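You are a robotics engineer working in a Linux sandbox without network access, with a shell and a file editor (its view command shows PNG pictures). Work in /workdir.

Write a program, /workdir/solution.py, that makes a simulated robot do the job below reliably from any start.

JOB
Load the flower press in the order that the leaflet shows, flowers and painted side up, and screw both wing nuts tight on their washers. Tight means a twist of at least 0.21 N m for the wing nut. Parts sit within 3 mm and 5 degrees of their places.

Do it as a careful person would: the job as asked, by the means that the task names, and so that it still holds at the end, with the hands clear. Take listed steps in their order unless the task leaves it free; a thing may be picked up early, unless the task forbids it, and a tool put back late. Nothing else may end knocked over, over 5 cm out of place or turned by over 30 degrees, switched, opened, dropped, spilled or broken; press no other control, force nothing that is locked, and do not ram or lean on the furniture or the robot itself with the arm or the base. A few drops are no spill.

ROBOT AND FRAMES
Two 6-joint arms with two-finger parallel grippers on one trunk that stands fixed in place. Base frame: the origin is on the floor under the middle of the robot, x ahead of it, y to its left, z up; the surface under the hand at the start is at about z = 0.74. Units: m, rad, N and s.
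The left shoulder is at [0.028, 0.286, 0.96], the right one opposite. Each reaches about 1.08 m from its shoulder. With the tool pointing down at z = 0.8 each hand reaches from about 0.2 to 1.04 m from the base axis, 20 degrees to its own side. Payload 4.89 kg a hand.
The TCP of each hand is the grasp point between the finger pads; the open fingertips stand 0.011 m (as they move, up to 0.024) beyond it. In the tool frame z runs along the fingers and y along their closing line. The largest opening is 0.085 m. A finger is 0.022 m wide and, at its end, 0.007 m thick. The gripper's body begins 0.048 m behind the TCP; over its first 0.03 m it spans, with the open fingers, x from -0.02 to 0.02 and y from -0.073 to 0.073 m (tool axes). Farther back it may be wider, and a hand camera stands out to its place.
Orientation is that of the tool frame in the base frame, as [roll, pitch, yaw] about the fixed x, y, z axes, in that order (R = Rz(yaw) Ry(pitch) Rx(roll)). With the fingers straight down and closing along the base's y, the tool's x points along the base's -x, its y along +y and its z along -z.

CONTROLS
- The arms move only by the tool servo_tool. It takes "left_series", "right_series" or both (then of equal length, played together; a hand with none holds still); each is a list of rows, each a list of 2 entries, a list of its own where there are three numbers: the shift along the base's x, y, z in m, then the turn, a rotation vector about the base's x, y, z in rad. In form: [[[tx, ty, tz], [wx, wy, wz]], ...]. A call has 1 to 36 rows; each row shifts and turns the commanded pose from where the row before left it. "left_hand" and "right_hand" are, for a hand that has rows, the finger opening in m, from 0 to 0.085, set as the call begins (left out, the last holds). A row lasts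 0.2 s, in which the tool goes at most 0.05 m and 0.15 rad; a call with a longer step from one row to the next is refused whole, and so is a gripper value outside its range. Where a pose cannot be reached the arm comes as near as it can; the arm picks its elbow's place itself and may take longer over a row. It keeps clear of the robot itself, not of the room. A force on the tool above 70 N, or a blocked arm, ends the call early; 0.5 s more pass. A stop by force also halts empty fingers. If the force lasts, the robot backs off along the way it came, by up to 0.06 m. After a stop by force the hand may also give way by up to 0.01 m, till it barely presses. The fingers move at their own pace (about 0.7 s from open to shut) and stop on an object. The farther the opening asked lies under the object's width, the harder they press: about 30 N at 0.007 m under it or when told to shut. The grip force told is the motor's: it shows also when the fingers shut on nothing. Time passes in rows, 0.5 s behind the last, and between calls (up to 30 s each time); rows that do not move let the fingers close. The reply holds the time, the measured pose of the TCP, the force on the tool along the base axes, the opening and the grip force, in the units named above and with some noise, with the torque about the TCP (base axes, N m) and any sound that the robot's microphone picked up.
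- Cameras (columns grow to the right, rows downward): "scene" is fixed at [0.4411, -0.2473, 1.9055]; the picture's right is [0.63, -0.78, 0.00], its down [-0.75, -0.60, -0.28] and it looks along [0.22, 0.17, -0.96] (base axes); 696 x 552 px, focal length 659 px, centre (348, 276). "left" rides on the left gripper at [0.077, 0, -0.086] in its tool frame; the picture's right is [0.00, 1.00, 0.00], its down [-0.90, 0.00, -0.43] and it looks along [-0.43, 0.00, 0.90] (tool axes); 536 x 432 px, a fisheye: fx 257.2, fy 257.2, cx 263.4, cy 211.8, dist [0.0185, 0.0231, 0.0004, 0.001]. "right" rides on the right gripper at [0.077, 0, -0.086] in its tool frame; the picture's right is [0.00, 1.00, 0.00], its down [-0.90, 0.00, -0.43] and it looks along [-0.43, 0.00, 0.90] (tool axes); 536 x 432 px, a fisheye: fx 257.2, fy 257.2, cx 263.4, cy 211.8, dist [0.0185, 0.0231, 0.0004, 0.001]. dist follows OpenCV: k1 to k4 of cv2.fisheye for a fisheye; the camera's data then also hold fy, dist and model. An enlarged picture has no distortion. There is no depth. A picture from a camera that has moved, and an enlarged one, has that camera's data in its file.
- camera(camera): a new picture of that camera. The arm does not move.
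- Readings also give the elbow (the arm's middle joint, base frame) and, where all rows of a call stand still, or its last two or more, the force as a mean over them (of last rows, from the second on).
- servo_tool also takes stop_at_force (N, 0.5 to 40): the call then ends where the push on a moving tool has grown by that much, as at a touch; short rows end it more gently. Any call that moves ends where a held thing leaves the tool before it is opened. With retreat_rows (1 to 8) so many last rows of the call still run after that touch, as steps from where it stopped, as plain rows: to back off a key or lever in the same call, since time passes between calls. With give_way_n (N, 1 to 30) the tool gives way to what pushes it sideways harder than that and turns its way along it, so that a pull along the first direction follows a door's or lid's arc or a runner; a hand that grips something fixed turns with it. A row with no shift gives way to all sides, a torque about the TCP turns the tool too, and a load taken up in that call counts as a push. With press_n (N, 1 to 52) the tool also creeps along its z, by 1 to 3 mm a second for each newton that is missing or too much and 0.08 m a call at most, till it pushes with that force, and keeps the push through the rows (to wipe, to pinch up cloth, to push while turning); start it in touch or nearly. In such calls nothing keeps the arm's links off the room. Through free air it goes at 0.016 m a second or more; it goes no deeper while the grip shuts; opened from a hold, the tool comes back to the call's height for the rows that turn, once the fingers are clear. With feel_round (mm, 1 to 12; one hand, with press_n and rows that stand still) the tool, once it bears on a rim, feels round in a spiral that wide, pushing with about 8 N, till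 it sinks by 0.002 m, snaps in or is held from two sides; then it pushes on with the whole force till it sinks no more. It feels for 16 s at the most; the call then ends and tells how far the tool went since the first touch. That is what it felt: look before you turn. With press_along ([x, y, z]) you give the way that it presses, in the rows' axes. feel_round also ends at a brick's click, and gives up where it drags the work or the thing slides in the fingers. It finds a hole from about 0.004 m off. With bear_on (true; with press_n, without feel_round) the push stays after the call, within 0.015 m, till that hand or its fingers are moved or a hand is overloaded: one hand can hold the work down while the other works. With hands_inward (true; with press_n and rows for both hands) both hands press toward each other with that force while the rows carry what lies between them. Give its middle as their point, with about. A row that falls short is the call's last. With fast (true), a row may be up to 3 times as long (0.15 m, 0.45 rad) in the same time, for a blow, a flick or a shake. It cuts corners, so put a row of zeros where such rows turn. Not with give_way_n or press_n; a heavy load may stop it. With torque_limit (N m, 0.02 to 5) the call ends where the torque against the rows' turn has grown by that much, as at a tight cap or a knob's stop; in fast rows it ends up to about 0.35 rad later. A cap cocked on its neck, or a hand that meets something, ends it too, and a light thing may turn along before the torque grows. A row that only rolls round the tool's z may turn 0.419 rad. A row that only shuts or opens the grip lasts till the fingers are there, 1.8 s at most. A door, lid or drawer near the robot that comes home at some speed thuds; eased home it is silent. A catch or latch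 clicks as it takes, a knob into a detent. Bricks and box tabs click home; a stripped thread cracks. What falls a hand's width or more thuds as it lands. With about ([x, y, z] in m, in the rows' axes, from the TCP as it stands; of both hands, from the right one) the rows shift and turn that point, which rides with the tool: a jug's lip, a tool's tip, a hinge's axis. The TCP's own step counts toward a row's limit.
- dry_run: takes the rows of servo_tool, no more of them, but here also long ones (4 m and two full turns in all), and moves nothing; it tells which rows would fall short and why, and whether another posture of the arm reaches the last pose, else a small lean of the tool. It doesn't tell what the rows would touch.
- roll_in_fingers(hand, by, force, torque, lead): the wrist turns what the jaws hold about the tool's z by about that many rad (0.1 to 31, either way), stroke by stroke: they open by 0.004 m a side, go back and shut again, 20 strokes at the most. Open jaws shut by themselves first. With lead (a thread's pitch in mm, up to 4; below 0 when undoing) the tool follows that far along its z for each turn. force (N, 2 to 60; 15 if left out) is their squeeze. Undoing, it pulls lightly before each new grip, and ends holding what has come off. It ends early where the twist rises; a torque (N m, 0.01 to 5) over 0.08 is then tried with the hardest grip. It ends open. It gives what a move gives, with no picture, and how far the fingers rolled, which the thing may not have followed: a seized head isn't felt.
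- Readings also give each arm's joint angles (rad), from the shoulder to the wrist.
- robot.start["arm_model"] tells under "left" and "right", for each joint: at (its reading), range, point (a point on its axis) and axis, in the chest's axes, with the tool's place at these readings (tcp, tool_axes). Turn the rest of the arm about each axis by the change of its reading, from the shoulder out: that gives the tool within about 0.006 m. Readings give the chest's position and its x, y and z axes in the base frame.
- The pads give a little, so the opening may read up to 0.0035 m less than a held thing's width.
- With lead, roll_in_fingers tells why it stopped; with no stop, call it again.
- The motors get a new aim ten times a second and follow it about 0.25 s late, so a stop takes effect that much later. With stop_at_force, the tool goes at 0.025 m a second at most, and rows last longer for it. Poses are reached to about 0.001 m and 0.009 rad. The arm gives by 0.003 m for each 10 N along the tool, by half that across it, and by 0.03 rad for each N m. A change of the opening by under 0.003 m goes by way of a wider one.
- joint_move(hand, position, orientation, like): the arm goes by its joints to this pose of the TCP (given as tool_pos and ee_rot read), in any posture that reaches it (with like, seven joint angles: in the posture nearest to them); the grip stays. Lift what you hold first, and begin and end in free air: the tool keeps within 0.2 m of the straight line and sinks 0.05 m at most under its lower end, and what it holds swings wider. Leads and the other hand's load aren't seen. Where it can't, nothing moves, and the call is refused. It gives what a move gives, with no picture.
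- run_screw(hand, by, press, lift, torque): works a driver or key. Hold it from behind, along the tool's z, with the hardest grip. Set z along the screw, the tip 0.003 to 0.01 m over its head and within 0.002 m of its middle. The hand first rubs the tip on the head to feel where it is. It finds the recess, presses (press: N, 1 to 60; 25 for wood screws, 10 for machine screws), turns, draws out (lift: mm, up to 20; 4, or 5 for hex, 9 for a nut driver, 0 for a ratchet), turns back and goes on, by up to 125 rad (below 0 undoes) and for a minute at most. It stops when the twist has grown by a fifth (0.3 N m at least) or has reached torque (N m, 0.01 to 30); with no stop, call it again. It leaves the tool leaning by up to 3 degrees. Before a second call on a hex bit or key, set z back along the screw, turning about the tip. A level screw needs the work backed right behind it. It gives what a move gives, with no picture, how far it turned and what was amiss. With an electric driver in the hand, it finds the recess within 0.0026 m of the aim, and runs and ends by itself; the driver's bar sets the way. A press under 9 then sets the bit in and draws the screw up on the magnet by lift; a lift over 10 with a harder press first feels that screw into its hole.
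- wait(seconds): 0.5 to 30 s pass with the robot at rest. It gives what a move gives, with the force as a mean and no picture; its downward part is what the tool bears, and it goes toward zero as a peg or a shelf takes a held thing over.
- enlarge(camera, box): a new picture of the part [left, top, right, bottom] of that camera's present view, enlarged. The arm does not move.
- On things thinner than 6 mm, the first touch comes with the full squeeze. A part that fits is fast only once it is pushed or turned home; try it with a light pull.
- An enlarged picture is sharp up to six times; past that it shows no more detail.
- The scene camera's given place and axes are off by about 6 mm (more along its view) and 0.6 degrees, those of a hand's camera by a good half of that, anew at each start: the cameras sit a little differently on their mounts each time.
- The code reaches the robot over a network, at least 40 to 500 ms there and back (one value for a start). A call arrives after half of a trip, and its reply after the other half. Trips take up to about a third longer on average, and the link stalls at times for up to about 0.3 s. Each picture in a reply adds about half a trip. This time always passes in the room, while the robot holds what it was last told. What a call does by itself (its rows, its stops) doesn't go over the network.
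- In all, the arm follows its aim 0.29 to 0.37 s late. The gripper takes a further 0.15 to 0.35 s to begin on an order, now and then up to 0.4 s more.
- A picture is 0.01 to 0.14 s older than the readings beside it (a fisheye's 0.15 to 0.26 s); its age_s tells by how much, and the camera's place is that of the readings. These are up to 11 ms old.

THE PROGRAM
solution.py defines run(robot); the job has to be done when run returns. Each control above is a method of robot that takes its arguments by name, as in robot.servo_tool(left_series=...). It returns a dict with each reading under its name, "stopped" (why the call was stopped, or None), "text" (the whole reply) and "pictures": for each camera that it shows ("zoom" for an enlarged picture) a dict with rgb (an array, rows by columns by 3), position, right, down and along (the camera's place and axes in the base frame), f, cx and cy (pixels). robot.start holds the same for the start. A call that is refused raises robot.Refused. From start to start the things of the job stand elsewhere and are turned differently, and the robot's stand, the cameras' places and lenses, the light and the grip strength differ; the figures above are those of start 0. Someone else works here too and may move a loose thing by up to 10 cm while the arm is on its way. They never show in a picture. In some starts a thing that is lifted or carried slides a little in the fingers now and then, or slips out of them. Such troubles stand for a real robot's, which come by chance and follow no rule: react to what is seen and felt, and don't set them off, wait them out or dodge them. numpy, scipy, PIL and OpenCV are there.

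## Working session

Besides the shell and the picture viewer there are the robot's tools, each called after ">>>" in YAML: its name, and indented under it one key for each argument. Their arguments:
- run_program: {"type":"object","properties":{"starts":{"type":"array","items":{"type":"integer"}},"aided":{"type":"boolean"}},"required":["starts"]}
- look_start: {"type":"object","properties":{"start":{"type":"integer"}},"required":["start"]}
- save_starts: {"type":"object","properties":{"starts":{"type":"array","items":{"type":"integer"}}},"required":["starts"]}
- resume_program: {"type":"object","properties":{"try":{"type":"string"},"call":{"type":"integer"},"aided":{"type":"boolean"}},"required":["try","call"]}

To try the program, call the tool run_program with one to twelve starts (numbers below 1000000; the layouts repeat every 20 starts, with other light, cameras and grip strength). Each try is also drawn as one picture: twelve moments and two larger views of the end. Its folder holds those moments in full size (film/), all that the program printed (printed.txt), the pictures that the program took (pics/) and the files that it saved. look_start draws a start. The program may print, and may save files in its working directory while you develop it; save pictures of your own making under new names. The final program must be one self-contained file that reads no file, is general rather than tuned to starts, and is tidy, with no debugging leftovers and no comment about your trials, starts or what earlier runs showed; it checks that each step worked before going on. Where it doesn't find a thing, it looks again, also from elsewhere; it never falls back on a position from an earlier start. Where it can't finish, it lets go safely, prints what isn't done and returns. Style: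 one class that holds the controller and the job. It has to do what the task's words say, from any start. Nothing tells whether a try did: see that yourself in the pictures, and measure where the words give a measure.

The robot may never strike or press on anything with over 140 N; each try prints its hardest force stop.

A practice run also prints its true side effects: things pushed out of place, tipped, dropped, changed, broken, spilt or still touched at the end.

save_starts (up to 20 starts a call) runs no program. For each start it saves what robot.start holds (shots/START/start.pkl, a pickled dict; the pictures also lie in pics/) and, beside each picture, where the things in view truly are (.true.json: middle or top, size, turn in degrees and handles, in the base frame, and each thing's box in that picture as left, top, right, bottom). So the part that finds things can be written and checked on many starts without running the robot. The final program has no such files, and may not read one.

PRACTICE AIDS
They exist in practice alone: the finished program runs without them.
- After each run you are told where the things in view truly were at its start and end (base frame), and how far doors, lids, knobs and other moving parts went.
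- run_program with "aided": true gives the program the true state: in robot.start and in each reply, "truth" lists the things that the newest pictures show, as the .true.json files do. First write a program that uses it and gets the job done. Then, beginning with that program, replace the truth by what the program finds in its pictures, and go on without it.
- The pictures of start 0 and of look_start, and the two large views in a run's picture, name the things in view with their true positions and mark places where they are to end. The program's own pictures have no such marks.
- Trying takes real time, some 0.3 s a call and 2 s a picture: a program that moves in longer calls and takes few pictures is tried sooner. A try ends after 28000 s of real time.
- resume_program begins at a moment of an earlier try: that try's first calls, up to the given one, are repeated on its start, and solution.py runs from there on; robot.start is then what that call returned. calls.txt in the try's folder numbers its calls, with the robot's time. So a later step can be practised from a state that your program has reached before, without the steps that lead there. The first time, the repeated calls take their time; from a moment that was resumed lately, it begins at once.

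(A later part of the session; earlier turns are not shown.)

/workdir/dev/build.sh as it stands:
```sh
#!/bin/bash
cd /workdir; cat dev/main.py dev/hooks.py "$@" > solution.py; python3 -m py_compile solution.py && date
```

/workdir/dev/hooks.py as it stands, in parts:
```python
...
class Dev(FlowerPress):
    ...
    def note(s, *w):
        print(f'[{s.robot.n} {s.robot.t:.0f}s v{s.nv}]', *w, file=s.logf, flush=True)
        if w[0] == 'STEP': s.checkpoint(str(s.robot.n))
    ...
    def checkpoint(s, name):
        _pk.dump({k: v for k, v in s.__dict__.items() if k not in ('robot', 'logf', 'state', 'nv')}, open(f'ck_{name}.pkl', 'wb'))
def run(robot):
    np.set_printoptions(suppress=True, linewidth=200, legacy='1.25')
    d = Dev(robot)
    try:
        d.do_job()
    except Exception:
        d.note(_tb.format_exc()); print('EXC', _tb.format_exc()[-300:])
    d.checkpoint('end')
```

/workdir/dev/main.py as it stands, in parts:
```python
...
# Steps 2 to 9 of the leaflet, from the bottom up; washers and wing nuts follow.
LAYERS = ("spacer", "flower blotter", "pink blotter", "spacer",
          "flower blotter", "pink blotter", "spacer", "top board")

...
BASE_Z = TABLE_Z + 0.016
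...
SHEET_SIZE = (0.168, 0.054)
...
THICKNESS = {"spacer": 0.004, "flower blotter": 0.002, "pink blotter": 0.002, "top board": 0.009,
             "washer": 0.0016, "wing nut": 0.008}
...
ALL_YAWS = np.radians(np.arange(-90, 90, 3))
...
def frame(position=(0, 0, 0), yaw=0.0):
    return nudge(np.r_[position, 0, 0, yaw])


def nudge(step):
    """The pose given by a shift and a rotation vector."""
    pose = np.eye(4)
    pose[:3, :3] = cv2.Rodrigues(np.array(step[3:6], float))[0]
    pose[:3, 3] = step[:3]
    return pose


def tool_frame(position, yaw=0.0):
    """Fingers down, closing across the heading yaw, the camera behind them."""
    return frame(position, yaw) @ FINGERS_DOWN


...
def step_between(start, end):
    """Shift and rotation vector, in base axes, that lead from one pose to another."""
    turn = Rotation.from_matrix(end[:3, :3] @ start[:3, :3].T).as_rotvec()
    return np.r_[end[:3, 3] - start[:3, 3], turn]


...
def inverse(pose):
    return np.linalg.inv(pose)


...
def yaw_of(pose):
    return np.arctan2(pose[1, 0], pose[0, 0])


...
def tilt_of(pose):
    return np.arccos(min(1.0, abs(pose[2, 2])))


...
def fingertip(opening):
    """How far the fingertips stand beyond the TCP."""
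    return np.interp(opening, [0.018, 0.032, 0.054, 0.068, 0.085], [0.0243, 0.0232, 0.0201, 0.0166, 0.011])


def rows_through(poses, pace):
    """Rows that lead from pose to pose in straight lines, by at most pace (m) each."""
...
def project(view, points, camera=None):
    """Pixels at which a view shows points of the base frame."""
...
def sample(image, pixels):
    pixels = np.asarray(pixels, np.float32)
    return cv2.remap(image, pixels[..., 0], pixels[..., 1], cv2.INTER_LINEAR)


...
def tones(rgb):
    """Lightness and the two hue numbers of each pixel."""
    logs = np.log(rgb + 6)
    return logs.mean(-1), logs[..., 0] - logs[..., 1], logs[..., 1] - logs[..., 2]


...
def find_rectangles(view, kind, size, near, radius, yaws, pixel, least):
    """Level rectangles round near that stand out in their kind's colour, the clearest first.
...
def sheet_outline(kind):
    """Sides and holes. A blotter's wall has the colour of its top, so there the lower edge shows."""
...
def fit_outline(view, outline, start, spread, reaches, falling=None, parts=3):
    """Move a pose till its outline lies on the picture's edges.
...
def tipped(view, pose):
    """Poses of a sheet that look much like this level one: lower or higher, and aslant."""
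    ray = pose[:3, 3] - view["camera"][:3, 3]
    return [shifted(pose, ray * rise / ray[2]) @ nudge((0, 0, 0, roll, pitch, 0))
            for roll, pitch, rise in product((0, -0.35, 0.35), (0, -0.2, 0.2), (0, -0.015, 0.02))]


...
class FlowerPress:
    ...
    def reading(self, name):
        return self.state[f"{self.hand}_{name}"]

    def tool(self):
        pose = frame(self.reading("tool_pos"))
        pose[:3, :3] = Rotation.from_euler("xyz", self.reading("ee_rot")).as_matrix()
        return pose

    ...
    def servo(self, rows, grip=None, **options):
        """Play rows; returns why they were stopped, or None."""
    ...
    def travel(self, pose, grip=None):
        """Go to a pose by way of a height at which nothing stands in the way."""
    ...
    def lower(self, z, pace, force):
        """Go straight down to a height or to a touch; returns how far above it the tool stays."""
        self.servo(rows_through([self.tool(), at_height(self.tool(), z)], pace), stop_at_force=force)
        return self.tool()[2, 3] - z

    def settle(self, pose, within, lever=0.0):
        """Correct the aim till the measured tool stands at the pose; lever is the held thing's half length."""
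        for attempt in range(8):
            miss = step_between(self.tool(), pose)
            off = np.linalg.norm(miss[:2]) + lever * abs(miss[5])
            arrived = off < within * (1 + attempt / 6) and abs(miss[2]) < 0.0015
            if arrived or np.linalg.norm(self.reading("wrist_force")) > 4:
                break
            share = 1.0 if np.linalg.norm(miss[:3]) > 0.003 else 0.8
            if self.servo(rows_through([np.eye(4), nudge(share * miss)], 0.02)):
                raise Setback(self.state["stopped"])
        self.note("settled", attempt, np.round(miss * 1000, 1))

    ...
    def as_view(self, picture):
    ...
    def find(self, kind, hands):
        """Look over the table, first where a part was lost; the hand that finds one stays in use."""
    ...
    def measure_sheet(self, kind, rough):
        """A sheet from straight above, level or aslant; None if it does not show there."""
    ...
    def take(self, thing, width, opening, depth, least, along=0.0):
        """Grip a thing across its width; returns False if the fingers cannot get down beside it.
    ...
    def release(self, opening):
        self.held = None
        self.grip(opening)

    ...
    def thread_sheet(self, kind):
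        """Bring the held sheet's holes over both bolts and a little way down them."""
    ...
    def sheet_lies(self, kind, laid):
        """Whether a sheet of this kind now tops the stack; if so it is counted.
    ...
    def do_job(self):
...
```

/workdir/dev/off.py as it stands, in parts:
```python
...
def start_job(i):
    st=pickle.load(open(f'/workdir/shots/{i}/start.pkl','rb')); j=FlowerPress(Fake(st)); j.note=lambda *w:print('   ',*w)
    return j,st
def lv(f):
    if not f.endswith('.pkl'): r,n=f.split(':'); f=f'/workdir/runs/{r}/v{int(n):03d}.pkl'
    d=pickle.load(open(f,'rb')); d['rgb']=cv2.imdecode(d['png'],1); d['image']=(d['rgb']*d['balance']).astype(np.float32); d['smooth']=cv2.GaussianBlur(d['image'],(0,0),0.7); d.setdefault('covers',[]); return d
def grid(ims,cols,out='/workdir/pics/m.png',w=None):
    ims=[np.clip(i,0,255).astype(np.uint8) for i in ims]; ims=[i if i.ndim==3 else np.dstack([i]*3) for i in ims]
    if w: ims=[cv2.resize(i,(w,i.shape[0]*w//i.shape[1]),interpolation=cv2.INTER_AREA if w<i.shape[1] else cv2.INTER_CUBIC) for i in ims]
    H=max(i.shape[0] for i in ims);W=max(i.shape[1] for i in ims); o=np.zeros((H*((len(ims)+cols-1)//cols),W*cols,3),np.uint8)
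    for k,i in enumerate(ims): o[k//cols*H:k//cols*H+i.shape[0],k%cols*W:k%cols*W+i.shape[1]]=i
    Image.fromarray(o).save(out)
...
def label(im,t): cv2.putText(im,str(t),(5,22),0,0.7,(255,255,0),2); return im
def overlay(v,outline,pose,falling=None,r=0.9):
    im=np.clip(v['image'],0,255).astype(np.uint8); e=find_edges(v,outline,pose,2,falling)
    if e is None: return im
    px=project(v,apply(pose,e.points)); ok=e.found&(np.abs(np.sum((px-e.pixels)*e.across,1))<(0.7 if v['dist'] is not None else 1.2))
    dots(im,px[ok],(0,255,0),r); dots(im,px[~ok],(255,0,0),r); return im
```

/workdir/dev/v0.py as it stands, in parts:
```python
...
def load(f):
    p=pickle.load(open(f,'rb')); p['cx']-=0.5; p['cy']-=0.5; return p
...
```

```bash
cd /workdir/dev
python3 - <<'EOF'
from off import *
ims=[]
for i in range(20):
    j,st=start_job(i)
    T={}
    for f in glob.glob(f'/workdir/shots/{i}/pics/*.true.json'):
        d=json.load(open(f)); d=d if isinstance(d,list) else d.get('things',d)
        for t in d: T[(t['name'],tuple(t['centre']))]=t
    ys=[k[1] for k in T if 'tray' not in k[0] and 'leaflet' not in k[0]]
    print(i,'ymin',min(ys,key=lambda p:p[1])[:2],'ymax',max(ys,key=lambda p:p[1])[:2],'nuts',[k[1][:2] for k in T if 'nut' in k[0]],'leaf',[k[1][:2] for k in T if 'leaf' in k[0]])
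    ims.append(label(st['pictures']['right']['rgb'].copy(),i))
grid(ims,5,w=280)
m=st['arm_model']['right']
for k in m: print(k,np.round(m[k],3).tolist())
EOF
```

```text
0 ymin (0.768, -0.568) ymax (0.741, 0.455) nuts [(0.741, 0.455), (0.768, -0.568)] leaf [(1.0, -0.016)]
1 ymin (0.601, -0.494) ymax (0.575, 0.356) nuts [(0.484, 0.238), (0.481, -0.444)] leaf [(0.909, -0.164)]
2 ymin (0.671, -0.539) ymax (0.687, 0.313) nuts [(0.456, -0.016), (0.739, -0.221)] leaf [(0.931, -0.153)]
3 ymin (0.635, -0.474) ymax (0.643, 0.382) nuts [(0.543, -0.093), (0.515, 0.05)] leaf []
4 ymin (0.702, -0.315) ymax (0.693, 0.467) nuts [(0.542, 0.304), (0.566, -0.269)] leaf []
5 ymin (0.614, -0.475) ymax (0.641, 0.4) nuts [(0.424, 0.202), (0.423, -0.277)] leaf [(0.909, 0.028)]
6 ymin (0.726, -0.496) ymax (0.704, 0.359) nuts [(0.563, -0.009), (0.564, -0.141)] leaf []
7 ymin (0.667, -0.455) ymax (0.647, 0.451) nuts [(0.442, 0.333), (0.456, -0.027)] leaf [(0.897, 0.075)]
8 ymin (0.715, -0.374) ymax (0.754, 0.444) nuts [(0.655, -0.055), (0.552, -0.204)] leaf []
9 ymin (0.651, -0.491) ymax (0.708, 0.406) nuts [(0.708, 0.406), (0.681, -0.152)] leaf []
10 ymin (0.609, -0.553) ymax (0.574, 0.364) nuts [(0.469, -0.011), (0.609, -0.553)] leaf []
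11 ymin (0.601, -0.573) ymax (0.571, 0.301) nuts [(0.658, -0.163), (0.632, -0.227)] leaf [(0.847, -0.191)]
12 ymin (0.807, -0.379) ymax (0.765, 0.481) nuts [(0.581, 0.002), (0.612, 0.136)] leaf []
13 ymin (0.71, -0.491) ymax (0.661, 0.471) nuts [(0.661, 0.471), (0.714, -0.064)] leaf []
14 ymin (0.685, -0.551) ymax (0.63, 0.333) nuts [(0.489, -0.09), (0.573, -0.211)] leaf []
15 ymin (0.774, -0.555) ymax (0.722, 0.384) nuts [(0.542, -0.034), (0.774, -0.555)] leaf []
16 ymin (0.756, -0.62) ymax (0.719, 0.34) nuts [(0.52, 0.08), (0.756, -0.62)] leaf []
17 ymin (0.681, -0.394) ymax (0.703, 0.435) nuts [(0.485, 0.388), (0.494, -0.268)] leaf [(0.954, 0.054)]
18 ymin (0.569, -0.398) ymax (0.554, 0.436) nuts [(0.386, -0.005), (0.46, -0.055)] leaf [(0.865, -0.081)]
19 ymin (0.712, -0.379) ymax (0.754, 0.405) nuts [(0.542, 0.347), (0.534, -0.12)] leaf []
at [0.28, 0.142, 0.0, 1.675, 1.817, 1.571, 0.28]
range [[-2.967, 2.967], [-1.658, 1.955], [0.0, 0.0], [0.035, 2.862], [-1.152, 4.765], [-2.967, 2.967], [-3.054, 3.054]]
point [[0.06, -0.42, 0.0], [0.022, -0.287, 0.0], [0.022, -0.287, 0.0], [0.116, -0.397, 0.421], [0.481, -0.292, 0.325], [0.446, -0.17, 0.325], [0.542, -0.142, 0.225]]
axis [[0.0, 0.0, 1.0], [-0.276, 0.961, 0.0], [0.0, 0.0, 0.0], [-0.276, 0.961, 0.0], [0.276, -0.961, 0.0], [-0.961, -0.276, -0.0], [0.0, 0.0, -1.0]]Traceback (most recent call last):
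  File "<stdin>", line 14, in <module>
    return _wrapfunc(a, 'round', decimals=decimals, out=out)
    return _wrapit(obj, method, *args, **kwds)
    result = getattr(arr, method)(*args, **kwds)
numpy._core._exceptions._UFuncOutputCastingError: Cannot cast ufunc 'multiply' output from dtype('float64') to dtype('bool') with casting rule 'same_kind'
```

View /workdir/pics/m.png

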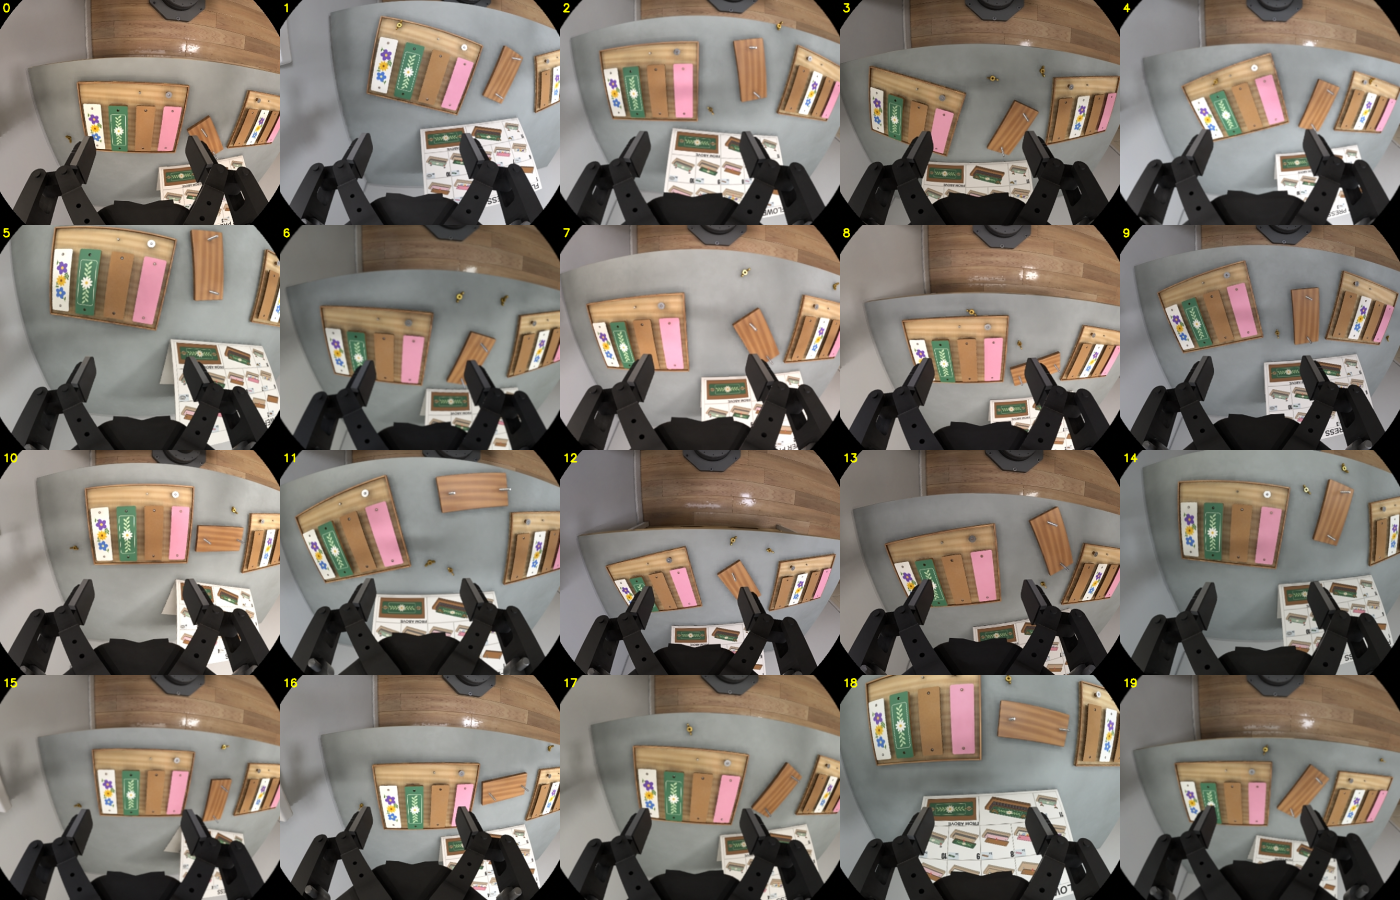

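```bash
cd /workdir/dev; python3 - <<'EOF'
from off import *
ims=[]
for i in (0,10,11,14,15,16,2,12):
    j,st=start_job(i); j.hand='right'; j.state=st
    v=j.as_view(st['pictures']['right'])
    xs=np.arange(1.0,0.3,-0.002); ys=np.arange(-0.3,-1.0,-0.002)
    P=np.stack(np.broadcast_arrays(xs[:,None],ys[None,:],0.74),-1)
    im=np.clip(sample(v['image'],project(v,P))*1.2,0,255).astype(np.uint8)
    for y in (-0.5,-0.6,-0.7,-0.8,-0.9):
        c=int((-0.3-y)/0.002); cv2.line(im,(c,0),(c,349),(255,0,0),1); cv2.putText(im,str(y),(c-15,340),0,0.4,(255,255,0),1)
    ims.append(label(im,i))
grid(ims,4)
EOF
```

```text
(no output)
```

View /workdir/pics/m.png

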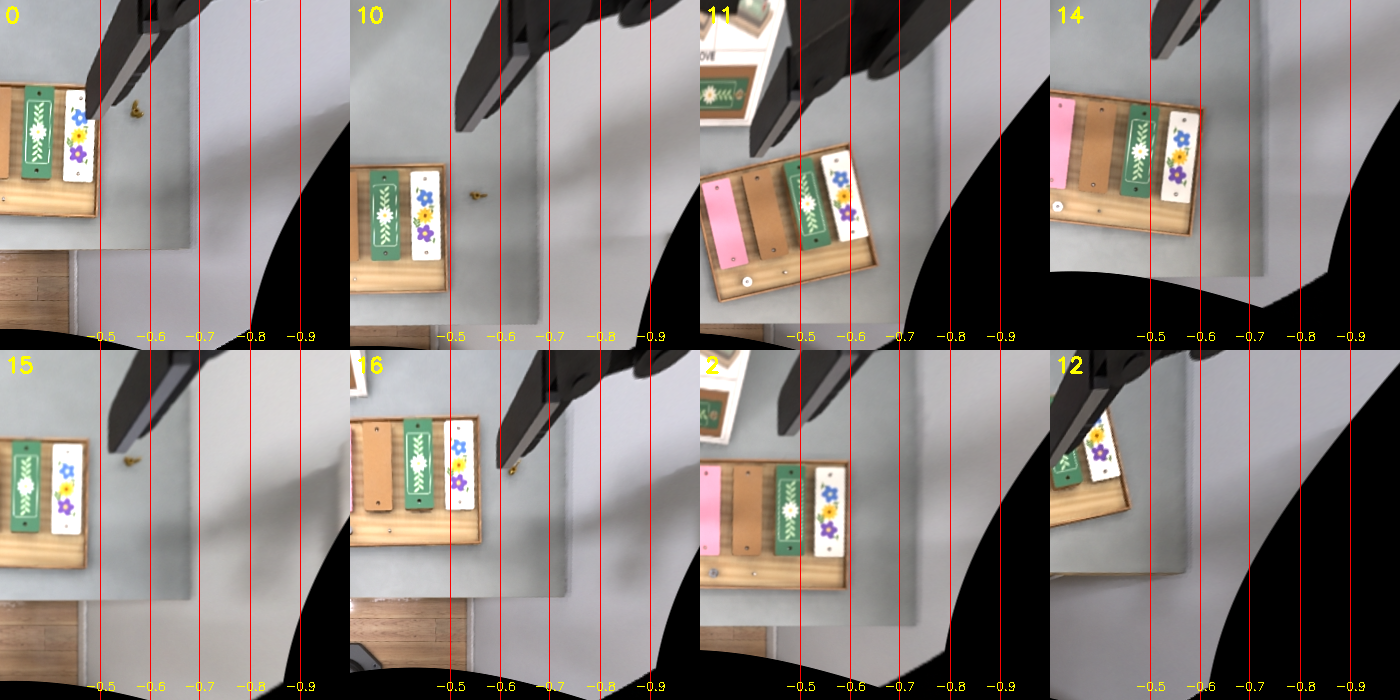

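```bash
cd /workdir/dev; cat > t15.py <<'EOF'
from off import *
import re
for run in sorted(glob.glob('/workdir/runs/011_*')):
    r=run.split('/')[-1]; L=open(run+'/log.txt').read().split('\n'); step=''; out=[]
    for l in L:
        if 'STEP' in l: step=l.split('STEP')[1]; out.append('|')
        if 'in: short' in l and 'layer' in step: out.append(str(round(float(l.split()[-1])*1000)))
    g=[];g2=[]
    for f in sorted(glob.glob(run+'/v*.pkl')):
        v=lv(f)
        if v['dist'] is None or v['hand']!='right': continue
        im=v['image'][::3,::3]; l,a,b=tones(im); m=(abs(a)<0.1)&(abs(b)<0.1)&(l>4.4)
        g.append(np.exp(np.median(l[m]))-6); g2.append(m.mean())
    print(r[4:],' '.join(out[2:22]),' grey median pct',np.percentile(g,[0,10,50,90,100]).round(),'share min',round(min(g2),2))
EOF
python3 t15.py
```

```text
start0 | 0 | 1 | -2 | 2 | -1 | -2 | 0 | -1 | | |  grey median pct [113. 132. 150. 160. 164.] share min 0.29
start11 | 1 | 0 | 0 | 0 | 0 | 1 | 7 0 | 1 | | |  grey median pct [116. 137. 149. 161. 166.] share min 0.31
start12 | -1 | 0 | 1 | 1 | 0 | 0 | -1 |  grey median pct [112. 122. 140. 152. 157.] share min 0.33
start13 | 1 | 1 | 0 | 1 | 0 | -1 | -1 | -1 | | | |  grey median pct [121. 141. 151. 163. 169.] share min 0.3
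start14 | -1 | -2 | 8 8 0 | 0 | 0 | 0 | 8 8 -1 | 1  grey median pct [114. 141. 151. 163. 172.] share min 0.3
start18 | 1 | 0 | 1 | 0 | -1 | 0 | 0 | -1 | | | |  grey median pct [147. 156. 170. 182. 194.] share min 0.29
start3 | -1 | -1 | -1 | 0 | 0 | 0 | 0 | 1 | | | |  grey median pct [130. 148. 156. 166. 174.] share min 0.31
start4 | 0 | -1 |  grey median pct [131. 134. 145. 150. 151.] share min 0.39
start5 | 0 | 2 | -1 | 7 0 | -2 | 0 | 1 | 0 | | |  grey median pct [120. 148. 162. 172. 185.] share min 0.28
start7 | 8 0 | 0 | 0 | -2 | 0 | 0 | 0 | 1 | | |  grey median pct [113. 126. 137. 146. 149.] share min 0.32
start8 | -1 | 0 | -1 | -1 | 0 | 0 | 0 | 0 | | | |  grey median pct [134. 142. 154. 167. 188.] share min 0.3
start9 | 0 | 1 | 8 8 0 | 1 | 0 | -1 | 8 0 | 7 0  grey median pct [122. 137. 147. 154. 160.] share min 0.31
```

```bash
cd /workdir/dev; ls ../runs/011_start12/ck* ../runs/011_start4/ck* ../runs/011_start0/ck* | xargs -n1 basename | tr '\n' ' '; python3 - <<'EOF'
s=open('hooks.py').read()
s=s[:s.index('def run(robot):')]+'''START = int(_os.getcwd().split('start')[-1])
RESUME = {}
def script(d): d.do_job()
class _Resumed:
    def __init__(s, robot):
        s._r = robot; s.Refused = robot.Refused
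        s.start = {**_pk.load(open(f'/workdir/shots/{START % 20}/start.pkl', 'rb')), **{k: v for k, v in robot.start.items() if k != 'pictures'}}
    def __getattr__(s, name): return getattr(s._r, name)
def truth(d, word, near=None):
    ts = [t for t in d.robot.truth or [] if word in t['name']]
    if near is not None: ts = sorted(ts, key=lambda t: np.linalg.norm(np.subtract(t['centre'][:2], near[:2])))[:1]
    return [(t['centre'], t['yaw'], t['tilt']) for t in ts]
def from_step(d, name):
    steps = list(d.steps()); i = [k for k, s in enumerate(steps) if s[0].startswith(name)][0]
    d.steps = lambda: steps[i:]
    d.do_job()
def run(robot):
    np.set_printoptions(suppress=True, linewidth=200, legacy='1.25')
    d = Dev(_Resumed(robot) if START in RESUME else robot)
    if START in RESUME: d.__dict__.update(_pk.load(open('/workdir/runs/%s/ck_%s.pkl' % RESUME[START], 'rb')))
    try:
        script(d)
    except Exception:
        d.note(_tb.format_exc()); print('EXC', _tb.format_exc()[-300:])
    d.checkpoint('end')
'''
s=s.replace("('robot', 'logf', 'state', 'nv')","('robot', 'logf', 'state', 'nv', 'steps')")
open('hooks.py','w').write(s)
EOF
cat > x5.py <<'EOF'
RESUME = {12: ('011_start12', 165), 4: ('011_start4', 68)}
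def drag(d, sheet, way, force):
    p = sheet[:3, 3]
    above = tool_frame(p + (0, 0, fingertip(0) + 0.012), yaw_of(sheet))
    d.travel(above, 0.0)
    d.lower(above[2, 3] - 0.02, 0.004, 2)
    t0 = d.tool()
    d.servo(rows_through([np.eye(4), frame(sheet[:3, :3] @ np.array(way) * [1, 1, 0])], 0.003), press_n=force)
    d.note('dragged', way, np.round(inverse(sheet)[:3, :3] @ (d.tool() - t0)[:3, 3], 4), d.reading('wrist_force'))
def script(d):
    kind = 'top board' if START == 12 else 'pink blotter'
    d.trail = np.array([[0.78, -0.27]] if START == 12 else [[0.68, 0.28]])
    d.held = None
    sheet = d.find(kind, [d.hand])
    d.note('truth', truth(d, kind, sheet[:3, 3]), truth(d, 'tray', sheet[:3, 3]))
    for way, force in (((-0.02, 0, 0), 3), ((0.01, 0, 0), 8), ((-0.012, 0, 0), 2)):
        drag(d, sheet, way, force)
        new = d.measure_sheet(kind, sheet)
        d.note('moved', np.round(step_between(np.eye(4), inverse(sheet) @ new), 4), truth(d, kind, sheet[:3, 3]), truth(d, 'tray', sheet[:3, 3]))
        sheet = new
    for along in (-0.07, -0.078, -0.085):
        if d.take(sheet, SHEET_SIZE[1], 0.06, THICKNESS[kind] + 0.009, 0.001, along):
            d.thread_sheet(kind)
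            d.lower(BASE_Z + d.stack + fingertip(SHEET_SIZE[1]) + 0.001, 0.005, 6)
            d.release(0.066)
            d.note('lies', d.sheet_lies(kind, True))
            break
EOF
./build.sh x5.py 2>&1 | tail -1; cat build.sh
```

```text
ck_0.pkl ck_108.pkl ck_130.pkl ck_149.pkl ck_168.pkl ck_17.pkl ck_186.pkl ck_221.pkl ck_254.pkl ck_34.pkl ck_53.pkl ck_72.pkl ck_90.pkl ck_end.pkl ck_0.pkl ck_108.pkl ck_129.pkl ck_147.pkl ck_165.pkl ck_17.pkl ck_34.pkl ck_51.pkl ck_71.pkl ck_90.pkl ck_end.pkl ck_0.pkl ck_17.pkl ck_34.pkl ck_51.pkl ck_68.pkl ck_end.pkl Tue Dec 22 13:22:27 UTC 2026
#!/bin/bash
cd /workdir; cat dev/main.py dev/hooks.py "$@" > solution.py; python3 -m py_compile solution.py && date
```

>>> resume_program:
  try: "011_start12"
  call: 173
  aided: true

```text
start 12: the program crashed; ended at 253 s after 0 calls; force stops 0; side effects: none; picture: runs/012_start12/film.png
truly, at the start (base frame, m): flower press base middle [0.749, 0.054, 0.77], turned 37.0 degrees; corrugated spacer middle [0.794, 0.249, 0.764], turned 7.0 degrees; flower blotter middle [0.784, 0.326, 0.763], turned 7.0 degrees; pink blotter middle [0.755, -0.151, 0.763], turned 13.0 degrees; corrugated spacer middle [0.772, -0.227, 0.764], turned 13.0 degrees; flower blotter middle [0.807, -0.379, 0.763], turned 13.0 degrees; pink blotter middle [0.765, 0.481, 0.763], turned 7.0 degrees; corrugated spacer middle [0.775, 0.404, 0.764], turned 7.0 degrees; press top board middle [0.79, -0.303, 0.767], turned 13.0 degrees; washer middle [0.675, 0.251, 0.762], turned -83.0 degrees; washer middle [0.644, -0.194, 0.762], turned -77.0 degrees; wing nut middle [0.581, 0.002, 0.749], turned -29.0 degrees; wing nut middle [0.612, 0.136, 0.749], turned 74.0 degrees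; blotter tray middle [0.758, 0.362, 0.753], turned -83.0 degrees; spacer tray middle [0.76, -0.27, 0.753], turned -77.0 degrees
truly, at the end (base frame, m): flower press base middle [0.749, 0.054, 0.77], turned 38.0 degrees; corrugated spacer middle [0.748, 0.054, 0.767], turned 37.0 degrees; flower blotter middle [0.749, 0.054, 0.762], turned 38.0 degrees; pink blotter middle [0.748, 0.053, 0.772], turned 38.0 degrees; corrugated spacer middle [0.749, 0.053, 0.775], turned 38.0 degrees; flower blotter middle [0.748, 0.054, 0.77], turned 37.0 degrees; pink blotter middle [0.748, 0.054, 0.764], turned 38.0 degrees; corrugated spacer middle [0.748, 0.054, 0.759], turned 38.0 degrees; press top board middle [0.783, -0.27, 0.761], turned 15.0 degrees; washer middle [0.675, 0.251, 0.762], turned -83.0 degrees; washer middle [0.643, -0.193, 0.762], turned -77.0 degrees; wing nut middle [0.581, 0.002, 0.749], turned -29.0 degrees; wing nut middle [0.612, 0.136, 0.749], turned 74.0 degrees; spacer tray middle [0.759, -0.269, 0.753], turned -77.0 degrees; flower press leaflet middle [1.078, -0.012, 0.873], turned -87.0 degrees; blotter tray middle [0.758, 0.362, 0.753], turned -83.0 degrees
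Traceback (most recent call last):
  File "solution.py", line 1114, in run
    d = Dev(_Resumed(robot) if START in RESUME else robot)
  File "solution.py", line 1083, in __init__
    super().__init__(_Count(robot)); s.robot.log = s.note
    ~~~~~~~~~~~~~~~~^^^^^^^^^^^^^^^
  File "solution.py", line 435, in __init__
    self.balance = {hand: self.grey_balance(hand) for hand in SIDE}
                          ~~~~~~~~~~~~~~~~~^^^^^^
  File "solution.py", line 537, in grey_balance
    rgb = self.robot.start["pictures"][hand]["rgb"].astype(np.float32)
          ~~~~~~~~~~~~~~~~~~~~~~~~~~~~^^^^^^
KeyError: 'left'
```

>>> resume_program:
  try: "011_start4"
  call: 78
  aided: true

```text
start 4: the program crashed; ended at 138 s after 0 calls; force stops 0; side effects: none; picture: runs/013_start4/film.png
truly, at the start (base frame, m): flower press base middle [0.658, 0.087, 0.77], turned 165.0 degrees; corrugated spacer middle [0.664, 0.235, 0.764], turned -7.0 degrees; flower blotter middle [0.674, 0.312, 0.763], turned -7.0 degrees; pink blotter middle [0.632, -0.092, 0.763], turned 17.0 degrees; corrugated spacer middle [0.655, -0.166, 0.764], turned 17.0 degrees; flower blotter middle [0.702, -0.315, 0.763], turned 17.0 degrees; pink blotter middle [0.693, 0.467, 0.763], turned -7.0 degrees; corrugated spacer middle [0.683, 0.39, 0.764], turned -7.0 degrees; press top board middle [0.679, -0.241, 0.767], turned 17.0 degrees; washer middle [0.549, 0.266, 0.762], turned -97.0 degrees; washer middle [0.524, -0.143, 0.762], turned -73.0 degrees; wing nut middle [0.542, 0.304, 0.757], turned 143.0 degrees; wing nut middle [0.566, -0.269, 0.757], turned -37.0 degrees; blotter tray middle [0.657, 0.354, 0.753], turned -97.0 degrees; spacer tray middle [0.646,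 -0.21, 0.753], turned -73.0 degrees
truly, at the end (base frame, m): flower press base middle [0.658, 0.087, 0.77], turned 165.0 degrees; corrugated spacer middle [0.664, 0.235, 0.764], turned -7.0 degrees; flower blotter middle [0.657, 0.087, 0.762], turned -16.0 degrees; pink blotter middle [0.632, -0.092, 0.763], turned 17.0 degrees; corrugated spacer middle [0.655, -0.166, 0.764], turned 17.0 degrees; flower blotter middle [0.702, -0.315, 0.763], turned 17.0 degrees; pink blotter middle [0.679, 0.284, 0.758], turned -7.0 degrees; corrugated spacer middle [0.659, 0.087, 0.759], turned -16.0 degrees; press top board middle [0.679, -0.241, 0.767], turned 17.0 degrees; washer middle [0.549, 0.266, 0.762], turned -97.0 degrees; washer middle [0.524, -0.143, 0.762], turned -73.0 degrees; wing nut middle [0.542, 0.304, 0.757], turned 143.0 degrees; wing nut middle [0.566, -0.269, 0.757], turned -37.0 degrees; blotter tray middle [0.657, 0.354, 0.753], turned -97.0 degrees; flower press leaflet middle [0.969, 0.156, 0.873], turned -88.0 degrees; spacer tray middle [0.646, -0.21, 0.753], turned -73.0 degrees
Traceback (most recent call last):
  File "solution.py", line 1114, in run
    d = Dev(_Resumed(robot) if START in RESUME else robot)
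  File "solution.py", line 1083, in __init__
    super().__init__(_Count(robot)); s.robot.log = s.note
    ~~~~~~~~~~~~~~~~^^^^^^^^^^^^^^^
  File "solution.py", line 435, in __init__
    self.balance = {hand: self.grey_balance(hand) for hand in SIDE}
                          ~~~~~~~~~~~~~~~~~^^^^^^
  File "solution.py", line 537, in grey_balance
    rgb = self.robot.start["pictures"][hand]["rgb"].astype(np.float32)
          ~~~~~~~~~~~~~~~~~~~~~~~~~~~~^^^^^^
KeyError: 'left'
```

```bash
cd /workdir/runs; for d in 012* 013*; do echo == $d; grep -v settled $d/log.txt | cut -c1-230; done
```

```text
== 012_start12
== 013_start4
```

```bash
cd /workdir/dev; cat > build.sh <<'EOF'
#!/bin/bash
set -e; cd /workdir/dev; cat main.py hooks.py "$@" > ../solution.py; python3 -m py_compile ../solution.py; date
EOF
./build.sh x5.py; tail -3 ../solution.py
```

```text
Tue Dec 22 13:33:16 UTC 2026
            d.release(0.066)
            d.note('lies', d.sheet_lies(kind, True))
            break
```

>>> resume_program:
  try: "011_start12"
  call: 173
  aided: true

```text
start 12: the program ran to its end; ended at 273 s after 15 calls; force stops 0; side effects: none; picture: runs/014_start12/film.png
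truly, at the start (base frame, m): flower press base middle [0.749, 0.054, 0.77], turned 37.0 degrees; corrugated spacer middle [0.794, 0.249, 0.764], turned 7.0 degrees; flower blotter middle [0.784, 0.326, 0.763], turned 7.0 degrees; pink blotter middle [0.755, -0.151, 0.763], turned 13.0 degrees; corrugated spacer middle [0.772, -0.227, 0.764], turned 13.0 degrees; flower blotter middle [0.807, -0.379, 0.763], turned 13.0 degrees; pink blotter middle [0.765, 0.481, 0.763], turned 7.0 degrees; corrugated spacer middle [0.775, 0.404, 0.764], turned 7.0 degrees; press top board middle [0.79, -0.303, 0.767], turned 13.0 degrees; washer middle [0.675, 0.251, 0.762], turned -83.0 degrees; washer middle [0.644, -0.194, 0.762], turned -77.0 degrees; wing nut middle [0.581, 0.002, 0.749], turned -29.0 degrees; wing nut middle [0.612, 0.136, 0.749], turned 74.0 degrees; blotter tray middle [0.758, 0.362, 0.753], turned -83.0 degrees; spacer tray middle [0.76, -0.27, 0.753], turned -77.0 degrees
truly, at the end (base frame, m): flower press base middle [0.749, 0.054, 0.77], turned 38.0 degrees; corrugated spacer middle [0.748, 0.054, 0.767], turned 37.0 degrees; flower blotter middle [0.749, 0.054, 0.762], turned 38.0 degrees; pink blotter middle [0.748, 0.053, 0.772], turned 38.0 degrees; corrugated spacer middle [0.749, 0.053, 0.775], turned 38.0 degrees; flower blotter middle [0.748, 0.054, 0.77], turned 37.0 degrees; pink blotter middle [0.748, 0.054, 0.764], turned 38.0 degrees; corrugated spacer middle [0.748, 0.054, 0.759], turned 38.0 degrees; press top board middle [0.773, -0.272, 0.76], turned 13.0 degrees; washer middle [0.675, 0.251, 0.762], turned -83.0 degrees; washer middle [0.643, -0.193, 0.762], turned -77.0 degrees; wing nut middle [0.581, 0.002, 0.749], turned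 -29.0 degrees; wing nut middle [0.612, 0.136, 0.749], turned 74.0 degrees; spacer tray middle [0.759, -0.269, 0.753], turned -77.0 degrees; flower press leaflet middle [1.078, -0.012, 0.873], turned -87.0 degrees; blotter tray middle [0.758, 0.362, 0.753], turned -83.0 degrees
EXC nverse(sheet) @ new), 4), truth(d, kind, sheet[:3, 3]), truth(d, 'tray', sheet[:3, 3]))
                                                     ~~~~~~~~~~~~~~~^~~~~
ValueError: matmul: Input operand 1 does not have enough dimensions (has 0, gufunc core with signature (n?,k),(k,m?)->(n?,m?) requires 1)
```

>>> resume_program:
  try: "011_start4"
  call: 78
  aided: true

```text
start 4: the program ran to its end; ended at 200 s after 38 calls; force stops 0; side effects: none; picture: runs/015_start4/film.png
truly, at the start (base frame, m): flower press base middle [0.658, 0.087, 0.77], turned 165.0 degrees; corrugated spacer middle [0.664, 0.235, 0.764], turned -7.0 degrees; flower blotter middle [0.674, 0.312, 0.763], turned -7.0 degrees; pink blotter middle [0.632, -0.092, 0.763], turned 17.0 degrees; corrugated spacer middle [0.655, -0.166, 0.764], turned 17.0 degrees; flower blotter middle [0.702, -0.315, 0.763], turned 17.0 degrees; pink blotter middle [0.693, 0.467, 0.763], turned -7.0 degrees; corrugated spacer middle [0.683, 0.39, 0.764], turned -7.0 degrees; press top board middle [0.679, -0.241, 0.767], turned 17.0 degrees; washer middle [0.549, 0.266, 0.762], turned -97.0 degrees; washer middle [0.524, -0.143, 0.762], turned -73.0 degrees; wing nut middle [0.542, 0.304, 0.757], turned 143.0 degrees; wing nut middle [0.566, -0.269, 0.757], turned -37.0 degrees; blotter tray middle [0.657, 0.354, 0.753], turned -97.0 degrees; spacer tray middle [0.646, -0.21, 0.753], turned -73.0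 degrees
truly, at the end (base frame, m): flower press base middle [0.658, 0.087, 0.77], turned 165.0 degrees; corrugated spacer middle [0.664, 0.235, 0.764], turned -7.0 degrees; flower blotter middle [0.657, 0.087, 0.762], turned -16.0 degrees; pink blotter middle [0.632, -0.092, 0.763], turned 17.0 degrees; corrugated spacer middle [0.655, -0.166, 0.764], turned 17.0 degrees; flower blotter middle [0.702, -0.315, 0.763], turned 17.0 degrees; pink blotter middle [0.681, 0.136, 0.754], turned -13.0 degrees; corrugated spacer middle [0.659, 0.087, 0.759], turned -15.0 degrees; press top board middle [0.679, -0.241, 0.767], turned 17.0 degrees; washer middle [0.549, 0.266, 0.762], turned -97.0 degrees; washer middle [0.524, -0.143, 0.762], turned -73.0 degrees; wing nut middle [0.542, 0.304, 0.757], turned 143.0 degrees; wing nut middle [0.566, -0.269, 0.757], turned -37.0 degrees; blotter tray middle [0.657, 0.354, 0.753], turned -97.0 degrees; flower press leaflet middle [0.969, 0.156, 0.873], turned -88.0 degrees; spacer tray middle [0.646, -0.21, 0.753], turned -73.0 degrees
```

```bash
cd /workdir/runs; for d in 014* 015*; do echo == $d; grep -v settled $d/log.txt | cut -c1-230; done
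```

```text
== 014_start12
[3 256s v1] top board [([0.784, -0.27], 0.26, 0.8)]
[5 259s v2] top board [([0.784, -0.27], 0.26, 0.76)]
[5 259s v2] sheet [ 0.7821 -0.2675  0.7754] 0.246 tilt 0.074 support 0.66
[7 261s v3] top board [([0.778, -0.27], 0.26, 0.82), ([0.818, -0.208], -1.26, 0.22)]
[9 264s v4] top board [([0.782, -0.27], 0.26, 0.77)]
[9 264s v4] sheet [ 0.782  -0.269   0.7655] 0.259 tilt 0.308 support 0.88
[9 264s v4] truth [([0.783, -0.27, 0.761], 15.0, 16)] [([0.759, -0.269, 0.753], -77.0, 0)]
[11 268s v4] stopped: stopped in row 5 (right hand): the force on the tool changed by as much as was asked; the  [0.7825, -0.2681, 0.79]
[12 270s v4] dragged (-0.02, 0, 0) [-0.0205  0.0001 -0.0003] [1.7, 1.1, 2.6]
[15 272s v5] top board [([0.774, -0.271], 0.21, 0.77)]
[15 272s v5] sheet [ 0.7725 -0.2695  0.7735] 0.228 tilt 0.018 support 0.63
[15 272s v5] Traceback (most recent call last):
  File "solution.py", line 1117, in run
    script(d)
    ~~~~~~^^^
  File "solution.py", line 1139, in script
    d.note('moved', np.round(step_between(np.eye(4), inverse(sheet) @ new), 4), truth(d, kind, sheet[:3, 3]), truth(d, 'tray', sheet[:3, 3]))
                                                     ~~~~~~~~~~~~~~~^~~~~
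ValueError: matmul: Input operand 1 does not have enough dimensions (has 0, gufunc core with signature (n?,k),(k,m?)->(n?,m?) requires 1)

== 015_start4
[3 142s v1] pink blotter [([0.684, 0.14], -0.21, 0.82), ([0.734, 0.082], -1.57, 0.2)]
[5 146s v2] pink blotter [([0.68, 0.136], -0.21, 0.7)]
[5 146s v2] sheet [0.6823 0.1365 0.755 ] -0.218 tilt 0.431 support 0.95
[5 146s v2] truth [([0.682, 0.136, 0.754], -13.0, 24)] [([0.657, 0.354, 0.753], -97.0, 0)]
[7 150s v2] stopped: stopped in row 6 (left hand): the force on the tool changed by as much as was asked; the c [0.6833, 0.1383, 0.7796]
[8 153s v2] dragged (-0.02, 0, 0) [-0.0192  0.0006 -0.0002] [1.7, 0.6, 2.4]
[11 156s v3] pink blotter [([0.682, 0.135], -0.21, 0.75)]
[11 156s v3] sheet [0.6814 0.1367 0.7549] -0.223 tilt 0.436 support 0.96
[11 156s v3] moved [-0.0009  0.     -0.0001 -0.0049  0.0001 -0.006 ] [([0.681, 0.136, 0.754], -13.0, 25)] [([0.657, 0.354, 0.753], -97.0, 0)]
[13 162s v3] stopped: stopped in row 5 (left hand): the force on the tool changed by as much as was asked; the c [0.682, 0.1367, 0.7807]
[14 163s v3] dragged (0.01, 0, 0) [ 0.009   0.0009 -0.0008] [-3.7, 3.6, 6.5]
[17 166s v4] pink blotter [([0.681, 0.135], -0.21, 0.74)]
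[17 166s v4] sheet [0.6814 0.1365 0.7546] -0.224 tilt 0.436 support 0.92
[17 166s v4] moved [ 0.0001 -0.     -0.0003  0.0001  0.0002 -0.0009] [([0.681, 0.136, 0.754], -13.0, 25)] [([0.657, 0.354, 0.753], -97.0, 0)]
[19 171s v4] stopped: stopped in row 5 (left hand): the force on the tool changed by as much as was asked; the c [0.6828, 0.1362, 0.7806]
[20 172s v4] dragged (-0.012, 0, 0) [-0.0121  0.0005  0.0004] [0.5, 0.2, -0.7]
[23 176s v5] pink blotter [([0.681, 0.135], -0.21, 0.75)]
[23 176s v5] sheet [0.6811 0.1365 0.7548] -0.225 tilt 0.437 support 0.94
[23 176s v5] moved [-0.0003 -0.0001  0.0001 -0.0009 -0.0004 -0.001 ] [([0.681, 0.136, 0.754], -13.0, 25)] [([0.657, 0.354, 0.753], -97.0, 0)]
[27 183s v5] stopped: stopped in row 6 (left hand): the force on the tool changed by as much as was asked; the c [0.6135, 0.1515, 0.7819]
[28 184s v5] take short 0.0287
[32 191s v5] stopped: stopped in row 6 (left hand): the force on the tool changed by as much as was asked; the c [0.6059, 0.1538, 0.7816]
[33 192s v5] take short 0.0282
[37 199s v5] stopped: stopped in row 6 (left hand): the force on the tool changed by as much as was asked; the c [0.5981, 0.1546, 0.7817]
[38 200s v5] take short 0.0282
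```

```bash
cd /workdir/dev
cat > t16.py <<'EOF'
from off import *
import time
ims=[]
for f,tr in (('014_start12:2',(0.783,-0.27,0.7653,15,0.28)),('014_start12:5',(0.773,-0.272,0.7643,13,0.25))):
    v=lv(f); print([t for t in v['truth'] if 'board' in t['name']])
    rough=next(find_rectangles(v,'top board',SHEET_SIZE,np.array([tr[0],tr[1],0.7705]),0.04,ALL_YAWS,0.002,0.15))[0]
    res=[]
    t=time.time()
    for s in tipped(v,rough):
        p,sup=fit_outline(v,sheet_outline('top board'),s,[0.004, 0.004, 0.008, 0.06, 0.05, 0.04], (10, 6, 3, 2),parts=5)
        res.append((round(sup,2),p[:3,3].round(4).tolist(),step_between(frame(yaw=yaw_of(p)),p)[3:].round(2).tolist(),p))
    print(time.time()-t)
    res.sort(key=lambda r:-r[0])
    for r in res[:5]: print(r[:3])
    for sg in (1,-1):
        p,sup=fit_outline(v,sheet_outline('top board'),frame(tr[:3],np.radians(tr[3]))@nudge((0,0,0,sg*tr[4],0,0)),[0.004, 0.004, 0.008, 0.06, 0.05, 0.04], (6, 3, 2),parts=5)
        print('from truth',sup,p[:3,3],tilt_of(p))
        if sg==-1: ims.append(overlay(v,sheet_outline('top board'),p,r=0.6)[70:330,170:370])
    ims.append(overlay(v,sheet_outline('top board'),res[0][3],r=0.6)[70:330,170:370])
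grid(ims,4,w=350)
EOF
python3 t16.py
```

```text
[{'name': 'press top board', 'centre': [0.783, -0.27, 0.761], 'size': [0.168, 0.054, 0.009], 'yaw': 15.0, 'tilt': 16, 'foot_top_z': [0.748, 0.774]}]
0.4136793613433838
(0.7, [0.7826, -0.2688, 0.7667], [-0.31, -0.08, -0.0])
(0.67, [0.7829, -0.2691, 0.7565], [0.41, 0.13, -0.0])
(0.66, [0.7821, -0.2675, 0.7754], [-0.03, 0.07, 0.0])
(0.62, [0.7827, -0.2704, 0.7614], [-0.45, -0.03, 0.02])
(0.58, [0.7822, -0.2684, 0.7675], [-0.14, -0.14, -0.01])
from truth 0.7001306620209059 [ 0.7829 -0.2694  0.7628] 0.5030692839745886
from truth 0.9114159891598916 [ 0.7827 -0.269   0.7644] 0.28080985864762004
[{'name': 'press top board', 'centre': [0.773, -0.272, 0.76], 'size': [0.168, 0.054, 0.009], 'yaw': 13.0, 'tilt': 18, 'foot_top_z': [0.748, 0.773]}]
0.3744518756866455
(0.67, [0.7725, -0.2708, 0.7704], [-0.39, -0.11, -0.0])
(0.66, [0.7724, -0.2695, 0.7753], [-0.0, -0.04, -0.0])
(0.63, [0.7725, -0.2695, 0.7735], [0.0, 0.02, -0.0])
(0.56, [0.7729, -0.2702, 0.7805], [-0.51, -0.13, -0.0])
(0.53, [0.7823, -0.2662, 0.7482], [-0.31, -0.11, -0.01])
from truth 0.5199501548586914 [ 0.7726 -0.2735  0.7616] 0.255608049732985
from truth 0.9798683701122726 [ 0.7723 -0.2712  0.7636] 0.30186453635420757
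```

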